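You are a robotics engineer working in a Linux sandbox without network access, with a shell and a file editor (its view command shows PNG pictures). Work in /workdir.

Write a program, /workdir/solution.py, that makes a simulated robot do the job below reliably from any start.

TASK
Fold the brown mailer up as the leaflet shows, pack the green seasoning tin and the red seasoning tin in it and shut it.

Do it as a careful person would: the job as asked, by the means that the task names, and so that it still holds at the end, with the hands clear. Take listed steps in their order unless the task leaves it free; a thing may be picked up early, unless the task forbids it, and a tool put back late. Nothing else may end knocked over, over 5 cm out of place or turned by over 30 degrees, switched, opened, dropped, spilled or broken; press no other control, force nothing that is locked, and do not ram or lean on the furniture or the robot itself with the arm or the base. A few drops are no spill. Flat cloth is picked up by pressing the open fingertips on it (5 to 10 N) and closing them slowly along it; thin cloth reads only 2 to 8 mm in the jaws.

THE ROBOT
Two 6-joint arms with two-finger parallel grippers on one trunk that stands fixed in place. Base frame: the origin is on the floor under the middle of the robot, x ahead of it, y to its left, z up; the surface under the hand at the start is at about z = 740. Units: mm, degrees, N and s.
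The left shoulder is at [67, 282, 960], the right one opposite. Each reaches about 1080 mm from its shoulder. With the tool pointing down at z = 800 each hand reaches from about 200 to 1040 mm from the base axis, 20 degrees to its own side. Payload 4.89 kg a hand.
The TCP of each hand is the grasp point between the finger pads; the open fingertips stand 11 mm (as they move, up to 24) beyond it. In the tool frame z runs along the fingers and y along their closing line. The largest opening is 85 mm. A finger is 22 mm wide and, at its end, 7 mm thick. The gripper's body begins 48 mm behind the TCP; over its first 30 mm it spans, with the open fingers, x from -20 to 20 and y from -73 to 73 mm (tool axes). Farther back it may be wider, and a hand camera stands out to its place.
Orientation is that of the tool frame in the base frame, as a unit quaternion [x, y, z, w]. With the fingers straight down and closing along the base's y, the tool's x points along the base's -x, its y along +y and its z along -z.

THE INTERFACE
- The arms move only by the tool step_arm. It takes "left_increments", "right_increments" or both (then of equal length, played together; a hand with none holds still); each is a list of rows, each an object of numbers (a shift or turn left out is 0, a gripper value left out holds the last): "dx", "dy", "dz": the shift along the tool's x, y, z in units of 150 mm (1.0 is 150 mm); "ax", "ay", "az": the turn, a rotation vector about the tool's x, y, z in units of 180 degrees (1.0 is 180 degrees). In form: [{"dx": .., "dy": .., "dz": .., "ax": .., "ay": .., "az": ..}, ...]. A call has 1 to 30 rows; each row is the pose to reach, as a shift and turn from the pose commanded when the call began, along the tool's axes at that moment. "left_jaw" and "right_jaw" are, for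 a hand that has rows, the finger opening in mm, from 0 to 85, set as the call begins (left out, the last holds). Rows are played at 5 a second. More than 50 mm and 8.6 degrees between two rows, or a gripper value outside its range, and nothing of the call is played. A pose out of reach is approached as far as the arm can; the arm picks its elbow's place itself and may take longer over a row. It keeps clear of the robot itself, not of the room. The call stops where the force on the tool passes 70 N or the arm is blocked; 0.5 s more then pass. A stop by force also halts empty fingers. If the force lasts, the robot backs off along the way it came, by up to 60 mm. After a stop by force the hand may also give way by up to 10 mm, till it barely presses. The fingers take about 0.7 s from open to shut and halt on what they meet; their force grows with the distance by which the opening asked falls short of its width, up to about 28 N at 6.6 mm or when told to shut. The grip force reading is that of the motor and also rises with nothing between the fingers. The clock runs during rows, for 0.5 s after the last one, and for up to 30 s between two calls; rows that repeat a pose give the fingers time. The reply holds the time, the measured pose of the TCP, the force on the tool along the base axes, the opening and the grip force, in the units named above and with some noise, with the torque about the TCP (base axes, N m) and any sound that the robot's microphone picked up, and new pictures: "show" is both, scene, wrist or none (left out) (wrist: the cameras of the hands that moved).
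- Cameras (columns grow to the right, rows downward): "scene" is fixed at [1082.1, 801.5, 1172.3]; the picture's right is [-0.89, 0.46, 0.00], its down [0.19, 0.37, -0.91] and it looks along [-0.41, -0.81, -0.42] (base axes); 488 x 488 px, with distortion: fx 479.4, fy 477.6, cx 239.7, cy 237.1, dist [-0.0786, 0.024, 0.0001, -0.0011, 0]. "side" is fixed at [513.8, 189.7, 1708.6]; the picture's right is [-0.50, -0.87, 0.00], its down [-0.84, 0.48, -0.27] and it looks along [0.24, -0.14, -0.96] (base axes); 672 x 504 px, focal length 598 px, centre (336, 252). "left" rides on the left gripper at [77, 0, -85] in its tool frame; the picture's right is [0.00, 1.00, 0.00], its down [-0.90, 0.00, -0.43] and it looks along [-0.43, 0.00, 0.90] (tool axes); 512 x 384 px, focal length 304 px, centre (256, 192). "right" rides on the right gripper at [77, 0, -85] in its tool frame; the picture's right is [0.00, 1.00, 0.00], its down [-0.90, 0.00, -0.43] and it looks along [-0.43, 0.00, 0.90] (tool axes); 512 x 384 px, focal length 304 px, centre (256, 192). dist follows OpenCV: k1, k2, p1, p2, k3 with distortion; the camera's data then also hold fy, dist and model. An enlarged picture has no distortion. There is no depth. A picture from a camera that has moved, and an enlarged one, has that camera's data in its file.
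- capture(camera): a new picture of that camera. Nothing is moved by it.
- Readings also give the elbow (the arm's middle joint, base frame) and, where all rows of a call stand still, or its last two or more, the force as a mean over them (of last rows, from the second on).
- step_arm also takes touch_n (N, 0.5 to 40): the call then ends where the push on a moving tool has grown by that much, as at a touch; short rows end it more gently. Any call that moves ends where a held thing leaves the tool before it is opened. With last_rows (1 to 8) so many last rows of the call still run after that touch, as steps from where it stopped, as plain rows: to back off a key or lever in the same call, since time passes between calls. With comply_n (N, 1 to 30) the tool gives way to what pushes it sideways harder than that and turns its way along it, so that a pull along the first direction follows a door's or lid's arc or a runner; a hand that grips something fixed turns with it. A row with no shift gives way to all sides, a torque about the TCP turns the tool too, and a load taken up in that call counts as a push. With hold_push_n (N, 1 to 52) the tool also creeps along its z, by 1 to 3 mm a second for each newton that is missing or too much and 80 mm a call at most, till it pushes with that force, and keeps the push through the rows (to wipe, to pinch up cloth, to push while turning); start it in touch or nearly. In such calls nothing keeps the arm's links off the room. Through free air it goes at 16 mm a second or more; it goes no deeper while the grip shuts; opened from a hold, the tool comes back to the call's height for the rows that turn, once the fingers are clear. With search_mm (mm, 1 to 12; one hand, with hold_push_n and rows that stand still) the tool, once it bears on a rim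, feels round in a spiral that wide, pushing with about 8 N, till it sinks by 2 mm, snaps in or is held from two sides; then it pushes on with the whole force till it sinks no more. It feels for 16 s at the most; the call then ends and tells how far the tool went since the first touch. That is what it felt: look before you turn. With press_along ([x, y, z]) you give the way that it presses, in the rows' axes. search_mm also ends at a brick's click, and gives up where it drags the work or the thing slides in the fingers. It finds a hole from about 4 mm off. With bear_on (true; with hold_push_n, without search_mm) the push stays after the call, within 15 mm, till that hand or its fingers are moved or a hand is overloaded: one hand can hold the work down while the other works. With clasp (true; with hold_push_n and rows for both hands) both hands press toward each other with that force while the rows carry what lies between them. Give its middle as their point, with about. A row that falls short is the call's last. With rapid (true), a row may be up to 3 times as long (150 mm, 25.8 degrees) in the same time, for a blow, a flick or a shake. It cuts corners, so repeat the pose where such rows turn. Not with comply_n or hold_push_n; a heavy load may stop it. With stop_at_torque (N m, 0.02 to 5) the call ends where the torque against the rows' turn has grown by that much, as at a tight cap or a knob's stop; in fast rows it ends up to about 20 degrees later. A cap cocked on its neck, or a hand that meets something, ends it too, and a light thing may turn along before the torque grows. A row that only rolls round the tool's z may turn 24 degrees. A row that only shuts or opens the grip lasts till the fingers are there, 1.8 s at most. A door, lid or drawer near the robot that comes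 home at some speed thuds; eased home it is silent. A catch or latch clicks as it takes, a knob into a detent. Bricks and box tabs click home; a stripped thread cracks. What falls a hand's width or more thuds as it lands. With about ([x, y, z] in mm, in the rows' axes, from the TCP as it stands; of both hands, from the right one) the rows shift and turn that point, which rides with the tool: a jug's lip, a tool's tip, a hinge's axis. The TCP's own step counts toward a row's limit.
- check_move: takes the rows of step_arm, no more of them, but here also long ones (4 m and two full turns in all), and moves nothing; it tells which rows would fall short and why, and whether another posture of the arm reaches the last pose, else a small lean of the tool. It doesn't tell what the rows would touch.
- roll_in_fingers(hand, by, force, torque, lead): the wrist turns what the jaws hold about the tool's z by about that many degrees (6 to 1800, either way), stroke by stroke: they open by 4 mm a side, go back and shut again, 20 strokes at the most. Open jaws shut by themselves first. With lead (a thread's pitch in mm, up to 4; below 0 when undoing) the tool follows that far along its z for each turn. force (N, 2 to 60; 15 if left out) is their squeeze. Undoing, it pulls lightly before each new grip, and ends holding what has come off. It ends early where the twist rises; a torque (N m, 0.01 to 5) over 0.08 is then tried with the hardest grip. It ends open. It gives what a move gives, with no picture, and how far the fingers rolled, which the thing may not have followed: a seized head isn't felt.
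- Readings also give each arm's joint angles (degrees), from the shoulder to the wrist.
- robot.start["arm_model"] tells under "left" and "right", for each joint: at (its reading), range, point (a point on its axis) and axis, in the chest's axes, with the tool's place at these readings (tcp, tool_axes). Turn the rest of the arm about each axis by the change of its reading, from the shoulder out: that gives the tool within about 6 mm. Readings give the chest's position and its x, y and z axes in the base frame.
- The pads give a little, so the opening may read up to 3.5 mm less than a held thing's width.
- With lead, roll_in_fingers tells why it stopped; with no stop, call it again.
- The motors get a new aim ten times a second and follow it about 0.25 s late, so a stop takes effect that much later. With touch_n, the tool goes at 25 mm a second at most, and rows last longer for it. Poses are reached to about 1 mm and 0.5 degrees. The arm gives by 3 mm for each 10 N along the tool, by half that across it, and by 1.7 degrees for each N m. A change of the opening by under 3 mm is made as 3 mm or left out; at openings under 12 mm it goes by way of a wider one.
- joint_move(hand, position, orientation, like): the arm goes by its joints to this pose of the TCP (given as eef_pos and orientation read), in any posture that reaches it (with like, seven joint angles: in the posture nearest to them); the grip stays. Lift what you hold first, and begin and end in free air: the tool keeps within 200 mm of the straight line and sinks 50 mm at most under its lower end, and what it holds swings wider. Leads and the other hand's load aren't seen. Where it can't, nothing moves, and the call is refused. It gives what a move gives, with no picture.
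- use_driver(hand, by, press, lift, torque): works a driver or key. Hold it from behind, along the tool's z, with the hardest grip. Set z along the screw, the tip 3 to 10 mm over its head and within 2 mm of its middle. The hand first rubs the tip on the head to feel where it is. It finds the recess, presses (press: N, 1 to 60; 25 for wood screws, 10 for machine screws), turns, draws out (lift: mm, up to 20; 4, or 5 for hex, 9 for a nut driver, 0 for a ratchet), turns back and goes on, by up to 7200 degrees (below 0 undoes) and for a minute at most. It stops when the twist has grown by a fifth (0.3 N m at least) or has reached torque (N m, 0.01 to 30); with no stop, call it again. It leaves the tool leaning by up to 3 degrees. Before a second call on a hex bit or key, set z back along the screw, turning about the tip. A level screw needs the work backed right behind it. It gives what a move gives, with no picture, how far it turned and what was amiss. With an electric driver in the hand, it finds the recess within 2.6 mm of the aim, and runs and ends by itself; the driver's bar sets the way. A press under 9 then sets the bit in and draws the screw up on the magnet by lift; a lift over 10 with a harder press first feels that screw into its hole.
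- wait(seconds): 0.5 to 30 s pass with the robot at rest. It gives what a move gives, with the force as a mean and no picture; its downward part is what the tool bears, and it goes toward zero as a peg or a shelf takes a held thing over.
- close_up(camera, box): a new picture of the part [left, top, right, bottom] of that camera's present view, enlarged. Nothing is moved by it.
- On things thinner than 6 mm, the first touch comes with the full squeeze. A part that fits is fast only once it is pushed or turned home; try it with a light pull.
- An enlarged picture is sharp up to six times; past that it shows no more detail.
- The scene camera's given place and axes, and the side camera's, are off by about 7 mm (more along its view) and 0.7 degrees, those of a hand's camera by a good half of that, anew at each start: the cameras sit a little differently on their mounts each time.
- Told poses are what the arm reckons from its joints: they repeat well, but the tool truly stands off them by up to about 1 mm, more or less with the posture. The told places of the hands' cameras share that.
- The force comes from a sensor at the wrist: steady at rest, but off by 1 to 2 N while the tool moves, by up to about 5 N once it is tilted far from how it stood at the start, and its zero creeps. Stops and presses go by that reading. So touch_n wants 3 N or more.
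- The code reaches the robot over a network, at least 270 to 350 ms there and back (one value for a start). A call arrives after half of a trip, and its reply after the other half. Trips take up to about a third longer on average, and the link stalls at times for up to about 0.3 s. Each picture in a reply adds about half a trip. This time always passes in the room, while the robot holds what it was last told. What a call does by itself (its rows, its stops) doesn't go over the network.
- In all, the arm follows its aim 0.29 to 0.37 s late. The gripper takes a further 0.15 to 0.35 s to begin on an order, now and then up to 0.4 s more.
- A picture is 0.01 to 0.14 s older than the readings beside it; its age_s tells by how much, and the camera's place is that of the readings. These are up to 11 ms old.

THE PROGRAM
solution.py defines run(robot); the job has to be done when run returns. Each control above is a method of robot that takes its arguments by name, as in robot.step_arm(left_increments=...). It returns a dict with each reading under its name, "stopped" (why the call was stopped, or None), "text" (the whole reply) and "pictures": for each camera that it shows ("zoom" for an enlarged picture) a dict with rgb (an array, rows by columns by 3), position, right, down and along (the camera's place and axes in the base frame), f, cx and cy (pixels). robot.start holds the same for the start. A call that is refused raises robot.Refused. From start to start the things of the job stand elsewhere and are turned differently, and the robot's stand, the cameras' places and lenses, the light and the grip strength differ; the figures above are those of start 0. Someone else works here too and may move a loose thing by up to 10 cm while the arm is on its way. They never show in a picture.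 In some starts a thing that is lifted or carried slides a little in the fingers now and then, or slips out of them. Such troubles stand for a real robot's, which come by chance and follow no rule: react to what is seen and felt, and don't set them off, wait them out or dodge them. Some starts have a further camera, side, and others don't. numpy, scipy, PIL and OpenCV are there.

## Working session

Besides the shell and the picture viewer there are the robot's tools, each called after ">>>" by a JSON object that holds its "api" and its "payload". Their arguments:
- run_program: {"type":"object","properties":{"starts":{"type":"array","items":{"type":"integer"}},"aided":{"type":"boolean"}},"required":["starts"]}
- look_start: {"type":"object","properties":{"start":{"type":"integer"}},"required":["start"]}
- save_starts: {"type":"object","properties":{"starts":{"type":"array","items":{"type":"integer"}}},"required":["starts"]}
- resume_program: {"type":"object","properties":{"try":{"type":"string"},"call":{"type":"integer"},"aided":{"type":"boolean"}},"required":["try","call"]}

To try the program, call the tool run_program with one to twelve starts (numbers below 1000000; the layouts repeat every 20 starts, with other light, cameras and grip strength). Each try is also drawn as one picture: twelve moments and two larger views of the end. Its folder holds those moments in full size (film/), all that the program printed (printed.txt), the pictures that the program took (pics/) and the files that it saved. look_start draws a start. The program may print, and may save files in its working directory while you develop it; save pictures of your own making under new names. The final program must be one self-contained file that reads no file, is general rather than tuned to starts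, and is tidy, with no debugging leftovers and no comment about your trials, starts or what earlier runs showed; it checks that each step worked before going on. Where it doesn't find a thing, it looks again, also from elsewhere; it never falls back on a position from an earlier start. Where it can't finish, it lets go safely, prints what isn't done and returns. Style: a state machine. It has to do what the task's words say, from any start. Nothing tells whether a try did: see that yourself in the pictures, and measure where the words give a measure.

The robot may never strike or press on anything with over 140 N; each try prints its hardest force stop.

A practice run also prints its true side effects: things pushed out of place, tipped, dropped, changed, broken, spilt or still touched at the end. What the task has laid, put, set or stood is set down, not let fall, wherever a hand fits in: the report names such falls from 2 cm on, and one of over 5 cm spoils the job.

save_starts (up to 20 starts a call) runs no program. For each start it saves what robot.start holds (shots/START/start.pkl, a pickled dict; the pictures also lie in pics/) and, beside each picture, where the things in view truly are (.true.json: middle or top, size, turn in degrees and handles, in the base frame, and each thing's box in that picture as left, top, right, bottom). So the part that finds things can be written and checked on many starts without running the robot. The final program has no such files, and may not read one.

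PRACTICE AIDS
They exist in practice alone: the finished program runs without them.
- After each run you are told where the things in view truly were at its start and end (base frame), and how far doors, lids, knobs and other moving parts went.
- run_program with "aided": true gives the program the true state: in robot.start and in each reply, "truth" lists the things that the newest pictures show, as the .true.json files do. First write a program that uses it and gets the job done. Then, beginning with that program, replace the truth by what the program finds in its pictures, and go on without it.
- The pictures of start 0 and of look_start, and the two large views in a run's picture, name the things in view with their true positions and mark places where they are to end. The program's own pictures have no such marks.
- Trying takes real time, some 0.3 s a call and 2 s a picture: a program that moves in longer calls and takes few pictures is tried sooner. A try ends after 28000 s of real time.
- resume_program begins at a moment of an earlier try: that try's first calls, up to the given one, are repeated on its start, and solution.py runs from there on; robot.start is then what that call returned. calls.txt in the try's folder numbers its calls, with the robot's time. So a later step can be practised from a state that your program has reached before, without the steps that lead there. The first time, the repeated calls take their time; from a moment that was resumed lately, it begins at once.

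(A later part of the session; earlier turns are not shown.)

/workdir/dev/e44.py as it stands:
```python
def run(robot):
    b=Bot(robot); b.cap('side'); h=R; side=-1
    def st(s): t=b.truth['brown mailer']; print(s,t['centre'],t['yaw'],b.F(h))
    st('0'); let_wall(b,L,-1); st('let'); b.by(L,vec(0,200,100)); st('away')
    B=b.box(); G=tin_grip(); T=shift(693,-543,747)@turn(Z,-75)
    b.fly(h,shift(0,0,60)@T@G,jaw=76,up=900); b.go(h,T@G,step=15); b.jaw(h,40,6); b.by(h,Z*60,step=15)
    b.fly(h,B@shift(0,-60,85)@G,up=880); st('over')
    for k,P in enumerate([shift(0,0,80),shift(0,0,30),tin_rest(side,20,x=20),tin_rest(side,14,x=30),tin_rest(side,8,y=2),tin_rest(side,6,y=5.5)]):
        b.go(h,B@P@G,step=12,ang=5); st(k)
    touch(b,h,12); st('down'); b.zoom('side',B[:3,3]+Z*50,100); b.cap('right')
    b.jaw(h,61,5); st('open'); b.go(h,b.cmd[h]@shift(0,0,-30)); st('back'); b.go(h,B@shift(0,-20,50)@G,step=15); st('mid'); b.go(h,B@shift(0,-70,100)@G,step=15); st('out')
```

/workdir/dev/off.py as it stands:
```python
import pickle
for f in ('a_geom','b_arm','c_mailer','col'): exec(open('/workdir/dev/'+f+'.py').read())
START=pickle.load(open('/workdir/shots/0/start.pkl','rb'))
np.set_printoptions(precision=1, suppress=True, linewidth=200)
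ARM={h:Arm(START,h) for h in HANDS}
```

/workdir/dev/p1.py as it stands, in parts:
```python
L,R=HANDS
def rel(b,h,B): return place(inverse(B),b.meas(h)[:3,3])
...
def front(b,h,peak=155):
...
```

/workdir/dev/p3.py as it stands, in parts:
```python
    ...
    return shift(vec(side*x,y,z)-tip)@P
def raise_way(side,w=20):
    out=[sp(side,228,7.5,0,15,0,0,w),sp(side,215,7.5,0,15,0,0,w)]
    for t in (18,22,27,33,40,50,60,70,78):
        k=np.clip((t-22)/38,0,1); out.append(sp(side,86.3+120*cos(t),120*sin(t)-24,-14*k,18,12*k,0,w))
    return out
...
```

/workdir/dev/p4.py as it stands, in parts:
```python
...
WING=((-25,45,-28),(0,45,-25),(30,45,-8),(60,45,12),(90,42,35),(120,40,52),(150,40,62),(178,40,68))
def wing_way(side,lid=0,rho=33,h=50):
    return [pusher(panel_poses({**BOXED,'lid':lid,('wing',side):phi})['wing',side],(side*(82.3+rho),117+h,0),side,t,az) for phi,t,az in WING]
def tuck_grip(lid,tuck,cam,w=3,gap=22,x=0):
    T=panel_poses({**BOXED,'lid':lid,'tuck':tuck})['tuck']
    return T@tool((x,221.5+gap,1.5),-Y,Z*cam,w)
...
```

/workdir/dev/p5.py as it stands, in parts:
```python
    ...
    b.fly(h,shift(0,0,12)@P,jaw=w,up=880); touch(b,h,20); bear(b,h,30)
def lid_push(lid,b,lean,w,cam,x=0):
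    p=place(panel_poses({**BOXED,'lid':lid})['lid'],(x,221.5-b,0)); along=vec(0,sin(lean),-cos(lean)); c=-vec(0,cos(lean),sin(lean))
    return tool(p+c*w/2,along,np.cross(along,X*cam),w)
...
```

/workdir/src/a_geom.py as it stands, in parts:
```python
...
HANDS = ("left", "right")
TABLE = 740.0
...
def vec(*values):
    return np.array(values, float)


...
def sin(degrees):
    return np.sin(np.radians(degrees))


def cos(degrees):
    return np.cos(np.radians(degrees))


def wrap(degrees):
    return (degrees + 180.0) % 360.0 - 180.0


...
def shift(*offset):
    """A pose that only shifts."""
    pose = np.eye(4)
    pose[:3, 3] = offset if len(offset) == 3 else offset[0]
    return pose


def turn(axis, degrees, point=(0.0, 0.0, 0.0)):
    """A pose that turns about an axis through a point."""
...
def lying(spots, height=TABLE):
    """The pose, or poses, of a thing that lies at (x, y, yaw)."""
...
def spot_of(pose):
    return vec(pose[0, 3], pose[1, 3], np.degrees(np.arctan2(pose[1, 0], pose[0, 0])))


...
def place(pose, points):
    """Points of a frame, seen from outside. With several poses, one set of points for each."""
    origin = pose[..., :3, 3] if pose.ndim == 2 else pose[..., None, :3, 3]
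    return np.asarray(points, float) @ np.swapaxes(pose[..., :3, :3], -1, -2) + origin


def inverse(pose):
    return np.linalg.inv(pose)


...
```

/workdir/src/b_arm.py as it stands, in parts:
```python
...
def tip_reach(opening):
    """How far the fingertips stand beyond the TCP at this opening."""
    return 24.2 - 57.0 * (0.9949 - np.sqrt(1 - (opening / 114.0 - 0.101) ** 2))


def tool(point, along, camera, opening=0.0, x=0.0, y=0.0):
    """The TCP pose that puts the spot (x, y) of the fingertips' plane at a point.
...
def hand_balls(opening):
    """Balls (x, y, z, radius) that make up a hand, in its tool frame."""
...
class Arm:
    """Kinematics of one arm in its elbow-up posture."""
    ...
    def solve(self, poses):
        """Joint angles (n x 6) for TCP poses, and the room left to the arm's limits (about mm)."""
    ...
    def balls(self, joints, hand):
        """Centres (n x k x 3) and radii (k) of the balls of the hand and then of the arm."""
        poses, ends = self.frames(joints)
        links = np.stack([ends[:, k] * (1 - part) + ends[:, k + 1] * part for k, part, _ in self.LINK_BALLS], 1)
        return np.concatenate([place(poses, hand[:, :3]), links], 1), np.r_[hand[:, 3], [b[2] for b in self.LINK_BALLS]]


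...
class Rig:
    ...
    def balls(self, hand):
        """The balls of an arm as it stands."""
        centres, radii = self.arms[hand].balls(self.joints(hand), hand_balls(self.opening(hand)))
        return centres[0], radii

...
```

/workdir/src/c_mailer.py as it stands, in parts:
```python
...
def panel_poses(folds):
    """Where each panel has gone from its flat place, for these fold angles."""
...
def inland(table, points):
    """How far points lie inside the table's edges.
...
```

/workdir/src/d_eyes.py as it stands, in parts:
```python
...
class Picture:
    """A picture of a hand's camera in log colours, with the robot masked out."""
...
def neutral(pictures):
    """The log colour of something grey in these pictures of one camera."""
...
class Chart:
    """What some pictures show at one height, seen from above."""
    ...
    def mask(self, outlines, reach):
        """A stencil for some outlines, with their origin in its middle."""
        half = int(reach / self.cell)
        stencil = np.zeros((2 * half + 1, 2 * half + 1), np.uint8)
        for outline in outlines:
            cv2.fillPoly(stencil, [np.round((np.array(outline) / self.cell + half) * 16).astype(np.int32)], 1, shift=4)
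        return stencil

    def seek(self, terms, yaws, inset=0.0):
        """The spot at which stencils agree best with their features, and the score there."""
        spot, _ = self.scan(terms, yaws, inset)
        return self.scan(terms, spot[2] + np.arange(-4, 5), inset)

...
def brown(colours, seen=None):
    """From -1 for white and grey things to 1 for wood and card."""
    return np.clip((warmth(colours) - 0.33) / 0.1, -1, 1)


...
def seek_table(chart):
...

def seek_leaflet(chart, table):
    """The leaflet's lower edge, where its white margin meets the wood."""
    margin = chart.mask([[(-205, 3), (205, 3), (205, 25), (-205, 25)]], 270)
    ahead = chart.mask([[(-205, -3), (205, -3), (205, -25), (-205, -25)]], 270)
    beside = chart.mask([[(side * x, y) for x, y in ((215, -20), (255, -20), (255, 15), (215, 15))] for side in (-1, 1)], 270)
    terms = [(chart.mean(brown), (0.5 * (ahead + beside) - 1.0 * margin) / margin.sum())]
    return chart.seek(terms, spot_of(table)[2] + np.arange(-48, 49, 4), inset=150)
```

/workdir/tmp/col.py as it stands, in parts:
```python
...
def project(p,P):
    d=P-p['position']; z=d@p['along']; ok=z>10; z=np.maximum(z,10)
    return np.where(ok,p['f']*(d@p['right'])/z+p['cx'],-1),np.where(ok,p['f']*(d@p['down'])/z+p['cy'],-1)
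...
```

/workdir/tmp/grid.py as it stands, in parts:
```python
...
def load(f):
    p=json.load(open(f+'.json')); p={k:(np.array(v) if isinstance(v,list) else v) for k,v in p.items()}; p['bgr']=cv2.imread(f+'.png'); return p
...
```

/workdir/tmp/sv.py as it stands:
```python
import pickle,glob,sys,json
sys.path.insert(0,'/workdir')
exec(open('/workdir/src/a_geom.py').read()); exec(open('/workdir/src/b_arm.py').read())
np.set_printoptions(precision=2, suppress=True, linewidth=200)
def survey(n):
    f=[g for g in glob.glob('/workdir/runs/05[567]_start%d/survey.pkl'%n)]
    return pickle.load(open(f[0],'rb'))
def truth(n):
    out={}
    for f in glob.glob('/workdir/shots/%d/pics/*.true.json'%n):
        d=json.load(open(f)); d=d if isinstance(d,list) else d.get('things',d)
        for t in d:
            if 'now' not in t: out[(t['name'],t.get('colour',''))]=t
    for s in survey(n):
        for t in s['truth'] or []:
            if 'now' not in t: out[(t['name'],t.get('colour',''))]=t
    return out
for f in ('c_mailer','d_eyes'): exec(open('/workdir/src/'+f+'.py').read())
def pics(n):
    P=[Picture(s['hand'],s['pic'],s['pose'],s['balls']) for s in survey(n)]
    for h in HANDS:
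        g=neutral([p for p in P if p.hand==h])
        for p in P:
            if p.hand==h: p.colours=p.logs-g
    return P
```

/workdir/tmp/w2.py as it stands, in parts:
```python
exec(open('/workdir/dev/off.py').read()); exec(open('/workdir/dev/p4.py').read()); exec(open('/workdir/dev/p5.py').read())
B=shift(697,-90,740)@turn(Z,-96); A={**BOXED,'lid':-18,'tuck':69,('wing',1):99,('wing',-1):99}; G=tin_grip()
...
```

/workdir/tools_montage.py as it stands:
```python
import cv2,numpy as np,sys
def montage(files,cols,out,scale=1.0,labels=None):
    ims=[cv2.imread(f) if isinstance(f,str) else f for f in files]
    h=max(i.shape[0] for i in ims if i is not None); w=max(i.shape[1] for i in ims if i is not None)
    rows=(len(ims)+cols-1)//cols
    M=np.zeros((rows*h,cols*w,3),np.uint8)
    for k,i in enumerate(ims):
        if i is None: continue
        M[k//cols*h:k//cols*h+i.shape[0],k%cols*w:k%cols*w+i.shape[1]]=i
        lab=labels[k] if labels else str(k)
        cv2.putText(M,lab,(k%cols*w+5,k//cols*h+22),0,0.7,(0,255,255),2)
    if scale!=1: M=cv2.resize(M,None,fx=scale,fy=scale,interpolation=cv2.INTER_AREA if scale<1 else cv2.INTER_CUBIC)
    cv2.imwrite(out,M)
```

View /workdir/tmp/m.png

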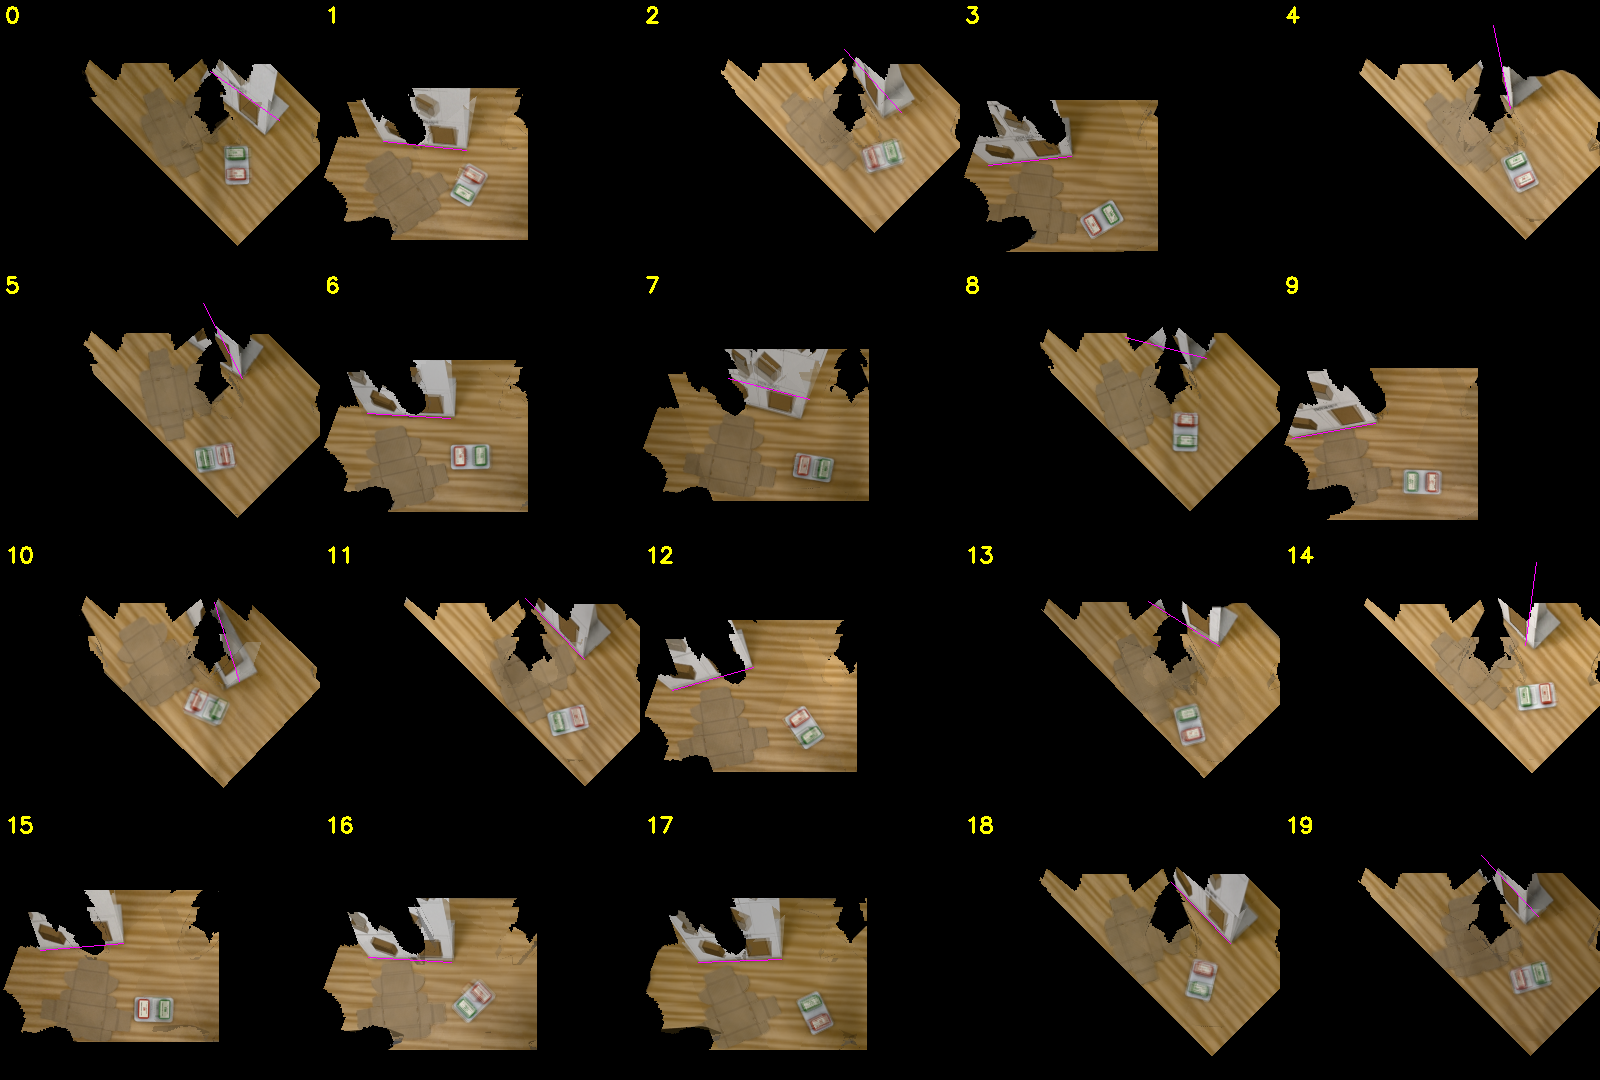

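```bash
cd /workdir && python3 - <<'P'
s=open('src/d_eyes.py').read()
i=s.index('def seek_leaflet')
s=s[:i]+'''def seek_leaflet(chart, table):
    """The leaflet is where no picture shows the table top, with bare wood before and beside it."""
    top, known = False, False
    for colours, seen in chart.layers:
        parts, _ = ndimage.label(seen & (brown(colours) > 0))
        top = top | ((parts > 0) & (np.bincount(parts.ravel())[parts] * chart.cell ** 2 > 20000))
        known = known | seen
    foot = chart.mask([[(-205, 3), (205, 3), (205, 60), (-205, 60)]], 280)
    around = chart.mask([[(-250, -40), (250, -40), (250, 30), (215, 30), (215, -3), (-215, -3), (-215, 30), (-250, 30)]], 280)
    terms = [(((2.0 * top - 1) * known).astype(np.float32), around / around.sum() - foot / foot.sum())]
    return chart.seek(terms, spot_of(table)[2] + np.arange(-44, 45, 4), inset=150)
'''
open('src/d_eyes.py','w').write(s)
P
cat > tmp/cover.py <<'P'
exec(open('/workdir/tmp/sv.py').read())
import pickle
ST=pickle.load(open('shots/0/start.pkl','rb')); ARM={h:Arm(ST,h) for h in HANDS}
p0=survey(0)[0]; CAM=inverse(p0['pose'])@Picture('left',p0['pic'],p0['pose'],[]).told; print(CAM)
def station(h,yaw,tilt,pos=(400,300,1270)):
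    s=ARM[h].side; d=vec(cos(yaw),s*sin(yaw),0)
    return tool(vec(pos[0],s*pos[1],pos[2])+d*60,d*sin(tilt)-Z*cos(tilt),-d,85)
ims=[]
for views in ([(0,22),(-55,10),(60,15)],[(10,25),(-50,15),(70,15),(-100,0)]):
    P=[]
    for h in HANDS:
        for v in views:
            T=station(h,*v); q,room=ARM[h].solve(T); print(h,v,q,room); C=T@CAM
            c,r=ARM[h].balls(q,hand_balls(85))
            p=Picture(h,dict(p0['pic'],position=C[:3,3],right=C[:3,0],down=C[:3,1],along=C[:3,2],rgb=np.full((384,512,3),128,np.uint8)),T,[(c[0],r)]); p.colours=p.logs; P.append(p)
    C=Chart(P,740,(650,100),900,6); k=sum(s for _,s in C.layers)
    im=cv2.applyColorMap((k*50).astype(np.uint8),cv2.COLORMAP_JET)
    for n,l in pickle.load(open('tmp/layouts.pkl','rb')).items():
        for key,c in (('table',(255,255,255)),('blank',(0,0,0)),('leaflet',(255,0,255))): cv2.circle(im,tuple(((l[key][:2]-C.origin)/6).astype(int).tolist()),2,c,-1)
    ims.append(im.transpose(1,0,2)[::-1,::-1])
cv2.imwrite('tmp/m.png',cv2.resize(np.hstack(ims),None,fx=1.6,fy=1.6))
P
python3 tmp/cover.py
```

```text
[[ -0.    -0.9   -0.43  76.  ]
 [  1.     0.    -0.     0.03]
 [  0.    -0.43   0.9  -85.6 ]
 [  0.     0.     0.     1.  ]]
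left (0, 22) [[ -2.67 -23.23  95.89  94.64  89.    -2.48]] [67.94]
left (-55, 10) [[ -0.15 -15.91  84.89  74.73  81.81 -54.74]] [113.73]
left (60, 15) [[ -1.59 -18.19  87.75  77.55 102.74  57.51]] [99.59]
right (0, 22) [[ -2.65 -23.21  95.87  94.64  89.01  -2.45]] [67.93]
right (-55, 10) [[ -0.13 -15.9   84.87  74.73  81.81 -54.72]] [113.73]
right (60, 15) [[ -1.57 -18.17  87.73  77.54 102.74  57.54]] [99.59]
left (10, 25) [[ -1.16 -24.43  98.02  98.34  93.72   8.02]] [60.5]
left (-50, 15) [[ -3.15 -18.76  88.41  78.79  78.05 -52.19]] [95.83]
left (70, 15) [[ -1.52 -17.92  86.93  74.62 103.93  67.79]] [100.54]
left (-100, 0) [[  7.57 -15.09  82.14  67.05  90.   -92.43]] [115.1]
right (10, 25) [[ -1.14 -24.41  98.    98.33  93.73   8.04]] [60.48]
right (-50, 15) [[ -3.13 -18.74  88.39  78.79  78.05 -52.17]] [95.82]
right (70, 15) [[ -1.5  -17.9   86.91  74.62 103.93  67.82]] [100.54]
right (-100, 0) [[  7.59 -15.07  82.12  67.05  90.   -92.41]] [115.1]
```

View /workdir/tmp/m.png

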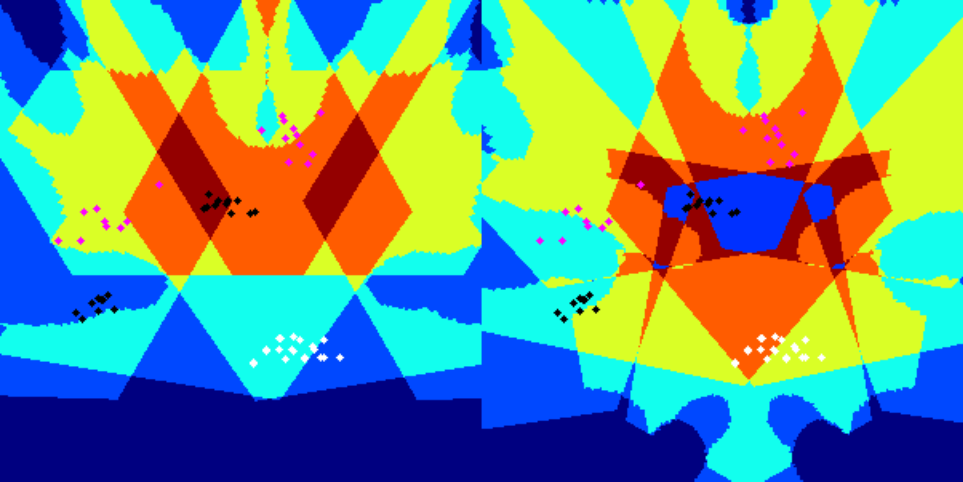

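```bash
cd /workdir && cat > tmp/lay.py <<'P'
exec(open('/workdir/tmp/sv.py').read())
from tools_montage import montage
from tmp.ortho import project
np.set_printoptions(precision=0); out={}; ims=[]
class Fixed(Picture):
    def __init__(s,d):
        Picture.__init__(s,'scene',dict(d,rgb=d['rgb'][:d['rgb'].shape[0]//4*4,:d['rgb'].shape[1]//4*4]),None,[]); s.d=d; s.colours=s.logs-neutral([s])
    def pixels(s,P): return np.stack(project(s.d,P),-1)
for n in range(20):
    P=pics(n); T=truth(n); m=T[('brown mailer','')]; b=T[('prep board','')]
    C=Chart(P,TABLE,(650,100),900,8); tb,s0=seek_table(C); TB=lying(tb)
    D=pickle.load(open(f'shots/{n}/start.pkl','rb'))['pictures']
    C=Chart(P+[Fixed(D[c]) for c in ('side','scene') if c in D],TABLE+3,(650,100),950,5,TB); l,s2=seek_leaflet(C,TB)
    lt=T.get(('mailer leaflet',''))
    print(n,'leaf',l,place(inverse(TB),(*l[:2],0))[:2],wrap(l[2]-tb[2]),'%.2f'%s2,lt and (place(lying((*lt['centre'][:2],lt['yaw'])),(0,-96.5,0))[:2],lt['yaw']))
    out[n]=dict(table=tb,leaflet=l,blank=vec(*m['centre'][:2],m['yaw']),board=vec(*b['centre'][:2],b['yaw']))
    im=np.zeros(C.inland.shape+(3,),np.float32); k=0
    for c,se in C.layers: im+=np.exp(c)*se[...,None]; k=k+se
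    im=np.ascontiguousarray(np.clip(im/np.maximum(k,1)[...,None],0,255).astype(np.uint8)[...,::-1])
    a,c=[tuple(((place(lying(l),(x,0,0))[:2]-C.origin)/5).astype(int).tolist()) for x in (-210,210)]; cv2.line(im,a,c,(255,0,255),1)
    ims.append(np.ascontiguousarray(im.transpose(1,0,2)[::-1,::-1][40:290,:300]))
pickle.dump(out,open('tmp/layouts.pkl','wb')); montage(ims,5,'tmp/m.png',1.0,labels=[str(i) for i in range(20)])
P
python3 tmp/lay.py
```

```text
0 leaf [1365.  140. -120.] [-1009.   619.] 15.0 0.88 None
1 leaf [ 565. 1050.  -42.] [-1042.   319.] 48.0 0.19 None
2 leaf [1050.  -55. -149.] [-592.  500.] -14.0 1.68 None
3 leaf [ 805. 1050.  -67.] [-994.  615.] 23.0 0.56 None
4 leaf [1295.  555.  -87.] [-1259.   225.] 48.0 0.30 None
5 leaf [1140.  585.  -87.] [-1170.   151.] 48.0 0.26 None
6 leaf [ 390. 1050.  -42.] [-1042.   152.] 48.0 0.13 None
7 leaf [880. 720. -50.] [-816.  586.] 40.0 0.67 None
8 leaf [1070.   65. -127.] [-702.  474.] 8.0 1.97 None
9 leaf [ 350. 1050.  -42.] [-994.  152.] 48.0 0.13 None
10 leaf [ 895.   20. -151.] [-539.  437.] -17.0 1.76 (array([886.,  32.]), -152.0)
11 leaf [1020. -125. -137.] [-674.  466.] -2.0 1.93 None
12 leaf [ 845. 1050.  -42.] [-1090.   559.] 48.0 0.41 None
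13 leaf [1285.  350.  -88.] [-1101.   344.] 48.0 0.49 None
14 leaf [1060.  -65. -136.] [-654.  452.] -1.0 1.66 None
15 leaf [ 905. 1050.  -42.] [-1098.   619.] 48.0 0.20 None
16 leaf [ 865. 1015.  -72.] [-1055.   619.] 18.0 0.54 None
17 leaf [805. 950. -42.] [-1038.   559.] 48.0 0.60 None
18 leaf [ 760. -475.  -90.] [-197.  575.] 45.0 0.36 (array([ 938., -147.]), -135.0)
19 leaf [1050.  -30. -139.] [-711.  471.] -4.0 1.99 None
```

View /workdir/tmp/m.png

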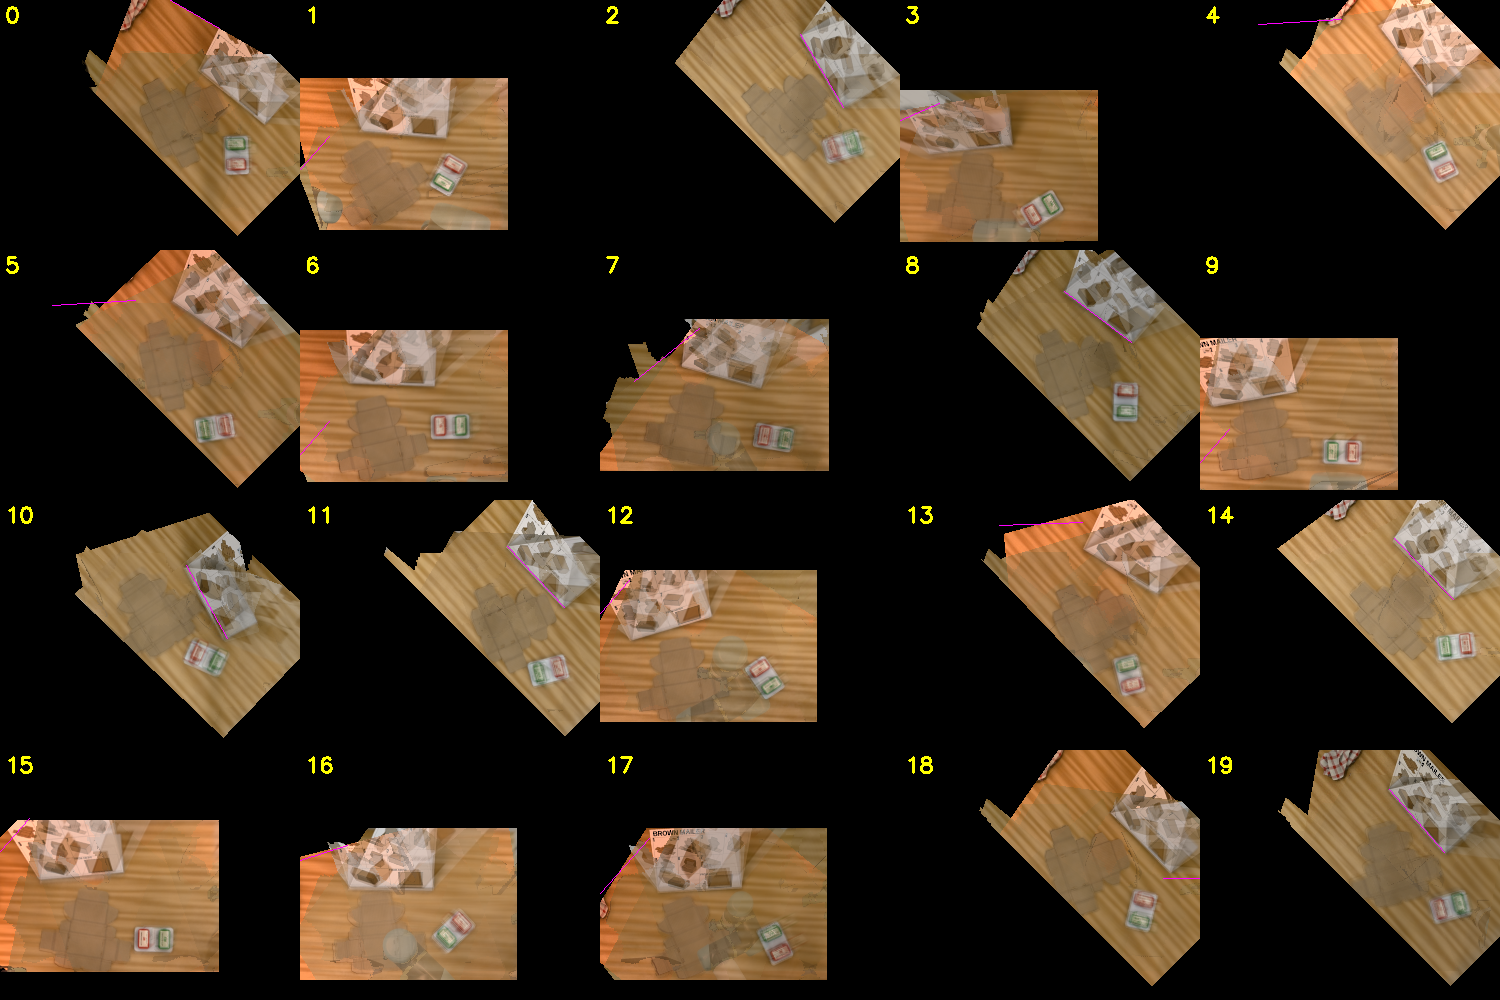

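```bash
cd /workdir && sed -i "s|s.colours=s.logs-neutral(\[s\])|w=np.median(s.sample(s.logs,s.pixels(place(lying((*b['centre'][:2],b['yaw'])),[(x,y,7) for x in range(-40,41,10) for y in (-8,0,8)]))),0); s.colours=s.logs-(w-w[1]) if abs(w[0]-w[2])<0.45 and w[1]>3 else s.logs-vec(.1,0,-.1)|" tmp/lay.py && python3 tmp/lay.py | cut -c1-60
```

```text
0 leaf [ 920. -115. -129.] [-514.  484.] 6.0 1.93 None
1 leaf [735. 540. -95.] [-532.  489.] -5.0 1.97 None
2 leaf [1050.  -55. -149.] [-592.  500.] -14.0 1.73 None
3 leaf [ 755.  705. -121.] [-649.  565.] -31.0 1.46 None
4 leaf [1095.   25. -143.] [-742.  458.] -8.0 1.98 None
5 leaf [1035.   25. -125.] [-700.  472.] 10.0 1.96 None
6 leaf [730. 585. -92.] [-577.  492.] -2.0 1.99 None
7 leaf [ 770.  445. -104.] [-541.  476.] -14.0 1.99 None
8 leaf [1070.   65. -127.] [-702.  474.] 8.0 1.97 None
9 leaf [655. 785. -81.] [-729.  457.] 9.0 1.81 None
10 leaf [ 895.   20. -151.] [-539.  437.] -17.0 1.76 (array(
11 leaf [1020. -125. -138.] [-674.  466.] -3.0 1.93 None
12 leaf [760. 695. -74.] [-735.  474.] 16.0 1.99 None
13 leaf [1045.  -50. -122.] [-651.  465.] 14.0 1.65 None
14 leaf [1060.  -65. -135.] [-654.  452.] 0.0 1.66 None
15 leaf [770. 645. -86.] [-693.  484.] 4.0 1.49 None
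16 leaf [720. 600. -90.] [-640.  474.] 0.0 1.57 None
17 leaf [730. 555. -86.] [-643.  484.] 4.0 1.69 None
18 leaf [ 945. -150. -135.] [-558.  476.] 0.0 1.92 (array([ 
19 leaf [1050.  -30. -139.] [-711.  471.] -4.0 2.00 None
```

```bash
cd /workdir && python3 - <<'P'
import pickle,numpy as np
L=pickle.load(open('tmp/layouts.pkl','rb')); L[3]['leaflet']=np.array([650.,705,-84]); pickle.dump(L,open('tmp/layouts.pkl','wb'))
P
cat > src/e_ways.py <<'P'

# ---------------------------------------------------------------- the hands' ways, in the mailer's frame
# All are written for a hand that works on the right side while the other holds from the left.

def sided(poses, side):
    """Poses as they are (side 1) or mirrored to the left side (side -1)."""
    return np.diag([side, 1, 1, 1]) @ np.asarray(poses) @ np.diag([1, side, 1, 1])


def flank(point, push, opening=20.0, lean=0.0):
    """The fingers' flat side looks along `push`, with its lower edge at a point."""
    return tool(point, push * sin(lean) - Z * cos(lean), -push, opening, x=-11)


def underside(hinge, out, length, angle):
    """A point on the lower face of a panel that is folded up by an angle."""
    return hinge + (out * cos(angle) + Z * sin(angle)) * length + (out * sin(angle) - Z * cos(angle)) * CARD / 2


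def pusher(panel, spot, tilt, bearing):
    """Shut fingers that lean against a spot of a panel's outer face; the bearing runs from the right to the front."""
    normal, point = -panel[:3, 2], place(panel, spot)
    up = vec(cos(bearing) * sin(tilt), -sin(bearing) * sin(tilt), cos(tilt))
    pose = tool(point, -up, np.cross(np.cross(up, Z), -up))
    corners = [(x, side * y, z) for x in (-11, 11) for side in (-1, 1) for y, z in ((6.5, 24.2), (13, 12))]
    return shift(-normal * ((place(pose, corners) - point) @ normal).min()) @ pose


def astride(x, z, y=18.0, tilt=0.0, lean=36.0, opening=0.0, twist=90.0):
    """The leading fingertip is at (x, y, z); twisted by 90 degrees, the fingers close across the side wall."""
    pose = turn(X, lean) @ turn(Y, tilt) @ turn(Z, -twist) @ tool((0, 0, 0), -Z, X, opening)
    tip = place(pose, (-11 * cos(twist), opening / 2 * sin(twist), tip_reach(opening)))
    return shift(vec(x, y, z) - tip) @ pose


def slanted(x, y, tilt, camera):
    """Shut fingers that come down on the card from the left."""
    return tool((x, y, CARD), vec(sin(tilt), 0, -cos(tilt)), camera * Y, y=-6.5 * camera)


class Hold:
    """How one hand keeps the mailer in place: its pose, its opening, and how it comes and goes."""

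    def __init__(self, pose, opening, force, back, rise=10.0):
        self.pose, self.opening, self.force = pose, opening, force
        self.near = shift(rise * Z) @ pose
        self.entry = self.near @ shift(0, 0, -back)


HOLDS = {
    "floor": Hold(slanted(-45, 25, 50, 1), 0, 35, 50),
    "lid": Hold(slanted(-35, 160, 50, -1), 0, 35, 50),
    "flap": Hold(tool((-152, 0, CARD), vec(sin(55), 0, -cos(55)), Z, 70, x=-11), 70, 32, 40),
    "inside": Hold(slanted(-45, -12, 38, -1), 0, 35, 130),
    "wall": Hold(sided(astride(80, 24, opening=20), -1), 20, 35, 80, rise=0),
    "edge": Hold(tool((-94.8, -5, 66), vec(sin(28), 0, -cos(28)), -X, 50, x=-3), 50, 30, 40),
}
WALL_GRIP = sided(astride(90, 24), -1)


class Edge:
    """A free edge of the flat blank that is pushed up to start a crease."""

    def __init__(self, hinge, out, length, angle, force):
        self.hinge, self.out, self.length, self.angle, self.force = vec(*hinge, CARD / 2), out, length, angle, force

    def at(self, angle, beyond=0.0, above=0.0):
        return flank(underside(self.hinge, self.out, self.length + beyond, angle) + above * Z, -self.out)


EDGES = {"front": Edge((-35, -54), -Y, 63, 42, 16), "tuck": Edge((-20, 221.5), Y, 56, 42, 16),
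         "side": Edge((160, 0), X, 63.5, 60, 12)}


def behind(angle, radius, lean):
    """Under the lid, which takes the back wall along."""
    return flank((-30, 54 + radius * cos(angle), CARD / 2 + radius * sin(angle)), -Y, lean=lean)


def on_wall(end, angle, off=0.0):
    """Against the back wall (end 1) or the front wall (end -1) at a fold angle."""
    lean = np.clip((135 - angle) * 0.75, 0, 50) if end > 0 else np.clip((115 - angle) * 0.5, 10, 25)
    return flank(underside(vec(-30, 54 * end, CARD / 2), end * Y, 50, angle) + off * end * Y, -end * Y, lean=lean)


UNDER_LID = ([flank((-30, y, z), -Y, lean=lean) for y, z, lean in
              ((286, 22, 0), (283, 10, 20), (273, 10, 20), (270, 14, 25), (265, 20, 30))]
             + [behind(angle, 205, 30) for angle in (8, 12, 16, 20)])
LID_OVER = ([behind(angle, 200, 30) for angle in (25, 35, 45)]
            + [behind(angle, 196, np.clip(125 - angle, 0, 30)) for angle in range(55, 136, 10)])
UNDER_FRONT = [flank((-30, -y, z), Y, lean=lean) for y, z, lean in
               ((128, 20, 0), (124, 8, 15), (112, 9, 18), (107, 14, 22), (98, 22, 25), (88, 32, 25))]


def ear_way(end, wall=88.0):
    """Round an ear of the back wall (end 1) or the front wall (end -1), from bent back to well folded in."""
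    if end > 0:
        steps = ((-48, 42, -45, 17), (-25, 42, -45, 17), (5, 42, -38, 17), (30, 40, -20, 17), (60, 37, 5, 19),
                 (90, 33, 30, 23), (120, 28, 50, 27), (145, 25, 68, 29), (162, 25, 72, 29))
    else:
        steps = ((-48, 30, 80, 17), (-25, 30, 80, 17), (5, 30, 70, 17), (30, 30, 50, 17), (60, 28, 25, 19),
                 (90, 25, 0, 23), (120, 23, -15, 28), (145, 22, -20, 30), (165, 22, -22, 30))
    name = ("back ear" if end > 0 else "front ear", 1)
    return [pusher(panel_poses({"front": wall, "back": wall, name: angle})[name],
                   (126 if angle < 70 else 123, end * (54 + height), 0), tilt, bearing)
            for angle, tilt, bearing, height in steps]


def raised(angle):
    """Under the side flap, which goes up as a whole."""
    part = np.clip((angle - 22) / 38, 0, 1)
    return astride(86.3 + 120 * cos(angle), 120 * sin(angle) - 24, -14 * part, 18, 12 * part, 20, twist=0)


SIDE_UP = ([astride(x, 7.5, 0, 15, 0, 20, twist=0) for x in (230, 215)]
           + [raised(angle) for angle in (18, 22, 27, 33, 40, 50, 60, 70, 78)])
ROLL = [(astride(*step), step[-1]) for step in
        ((104, 96, -12, 25, 14, 20), (80, 92, -10, 30, 16, 20), (66, 90, -8, 30, 18, 60), (43, 80, -4, 30, 20, 60),
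         (40, 68, 0, 22, 24, 60), (46, 52, 6, 12, 28, 50), (58, 36, 14, 3, 34, 37), (67, 24, 18, 0, 36, 28))]
SQUEEZE = astride(91, 24)
ON_TOP = astride(90, 80, -5, lean=20)
BOXED = {"front": 90, "back": 90,
         **{(name, side): 90 for name in ("front ear", "back ear", "outer", "top", "inner") for side in (-1, 1)}}


def wing_way(lid):
    steps = ((-25, 45, -28), (0, 45, -25), (30, 45, -8), (60, 45, 12), (90, 42, 35), (120, 40, 52), (150, 40, 62),
             (178, 40, 68))
    return [pusher(panel_poses({**BOXED, "lid": lid, ("wing", 1): angle})["wing", 1], (115.3, 167, 0), tilt, bearing)
            for angle, tilt, bearing in steps]


def on_tuck(lid, tuck, opening=3.0):
    """The fingers have the tuck flap between them."""
    panel = panel_poses({**BOXED, "lid": lid, "tuck": tuck})["tuck"]
    return panel @ tool((0, 243.5, CARD / 2), -Y, -X, opening)


TUCK_OVER = ((-15, 50), (-30, 80), (-40, 105), (-45, 120), (-48, 132))


def on_lid(lid, back, lean, opening):
    """The rear fingertip is on the lid, `back` from the tuck flap's crease."""
    point = place(panel_poses({**BOXED, "lid": lid})["lid"], (20, 221.5 - back, 0))
    return tool(point - vec(0, cos(lean), sin(lean)) * opening / 2, vec(0, sin(lean), -cos(lean)), X, opening)


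LID_DOWN = ((-24, 18, -20, 85), (0, 20, -15, 85), (20, 22, -15, 85), (40, 22, -15, 85))
TUCK_IN = ((40, 22, -15, 44), (44, 24, 0, 44), (46, 30, 12, 44), (48, 38, 18, 44), (58, 38, 22, 44), (66, 37, 24, 44))
LID_HOME = ((68, 30, 15, 70), (75, 22, 0, 70), (82, 22, 0, 70), (87, 22, 0, 70), (90, 22, 0, 70), (92, 22, 0, 70))
TIN_GRIP = tool((0, 3, 5 + 11 * sin(15)), vec(0, sin(15), -cos(15)), -Y, TIN[0])


def tin_rest(side, above=0.0, y=5.5):
    """Where a tin is set down: tilted, so that the hand stays clear of the side wall."""
    return shift(side * 37, y, CARD + above + TIN[0] / 2 * sin(14)) @ turn(Y, -side * 14)

P
cat > tmp/chk.py <<'P'
import sys; sys.path.insert(0,'/workdir')
D={}; exec(open('/workdir/dev/off.py').read(),D)
for f in ('p1','p2','p3','p4','p5'): exec(open('/workdir/dev/'+f+'.py').read().replace('L,R=HANDS',''),D)
exec(open('/workdir/tmp/sv.py').read()); exec(open('/workdir/src/e_ways.py').read())
I=np.eye(4); e=lambda n,a,b: print(n,np.abs(np.array(a)-np.array(b)).max().round(4))
for s in (1,-1):
  for end in (1,-1): e('ear',sided(ear_way(end),s),D['ear_way'](s,end,88))
  e('raise',sided(SIDE_UP[1:],s),D['raise_way'](s)[1:]); e('wing',sided(wing_way(0),s),D['wing_way'](s))
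  e('roll',sided([r[0] for r in ROLL],s),[D['sp'](s,x,z,y,t,l,90,w) for x,z,y,t,l,w in D['ROLL']])
e('tuck',on_tuck(-30,80),D['tuck_grip'](-30,80,1)); e('lid',on_lid(44,24,10,44),D['lid_push'](44,24,10,44,1,x=20)); e('tin',TIN_GRIP,D['tin_grip']())
t=D['tool']
def fh(x,y,tilt,c):
    along=vec(sin(tilt),0,-cos(tilt)); closing=np.cross(along,Y*c); return t((x,y,3),along,closing,0,y=-6.5*np.sign(closing[2]))
e('floor',HOLDS['floor'].pose,fh(-45,25,50,1)); e('lid',HOLDS['lid'].pose,fh(-35,160,50,-1)); e('in',HOLDS['inside'].pose,fh(-45,-12,38,-1))
e('flap',HOLDS['flap'].pose,t((-152,0,3),(sin(55),0,-cos(55)),-Y,70,x=-11)); e('wall',HOLDS['wall'].pose,D['sp'](-1,80,24,18,0,36,90,20))
al=vec(sin(28),0,-cos(28)); e('edge',HOLDS['edge'].pose,t((-94.8,-5,66),al,np.cross(al,-X),50,x=-3))
P
python3 tmp/chk.py
```

```text
ear 0.0
ear 0.0
raise 0.0
wing 0.0
roll 0.0
ear 0.0
ear 0.0
raise 0.0
wing 0.0
roll 0.0
tuck 2.0
lid 0.0
tin 0.0
floor 0.0
lid 0.0
in 0.0
flap 0.0
wall 0.0
edge 0.0
```

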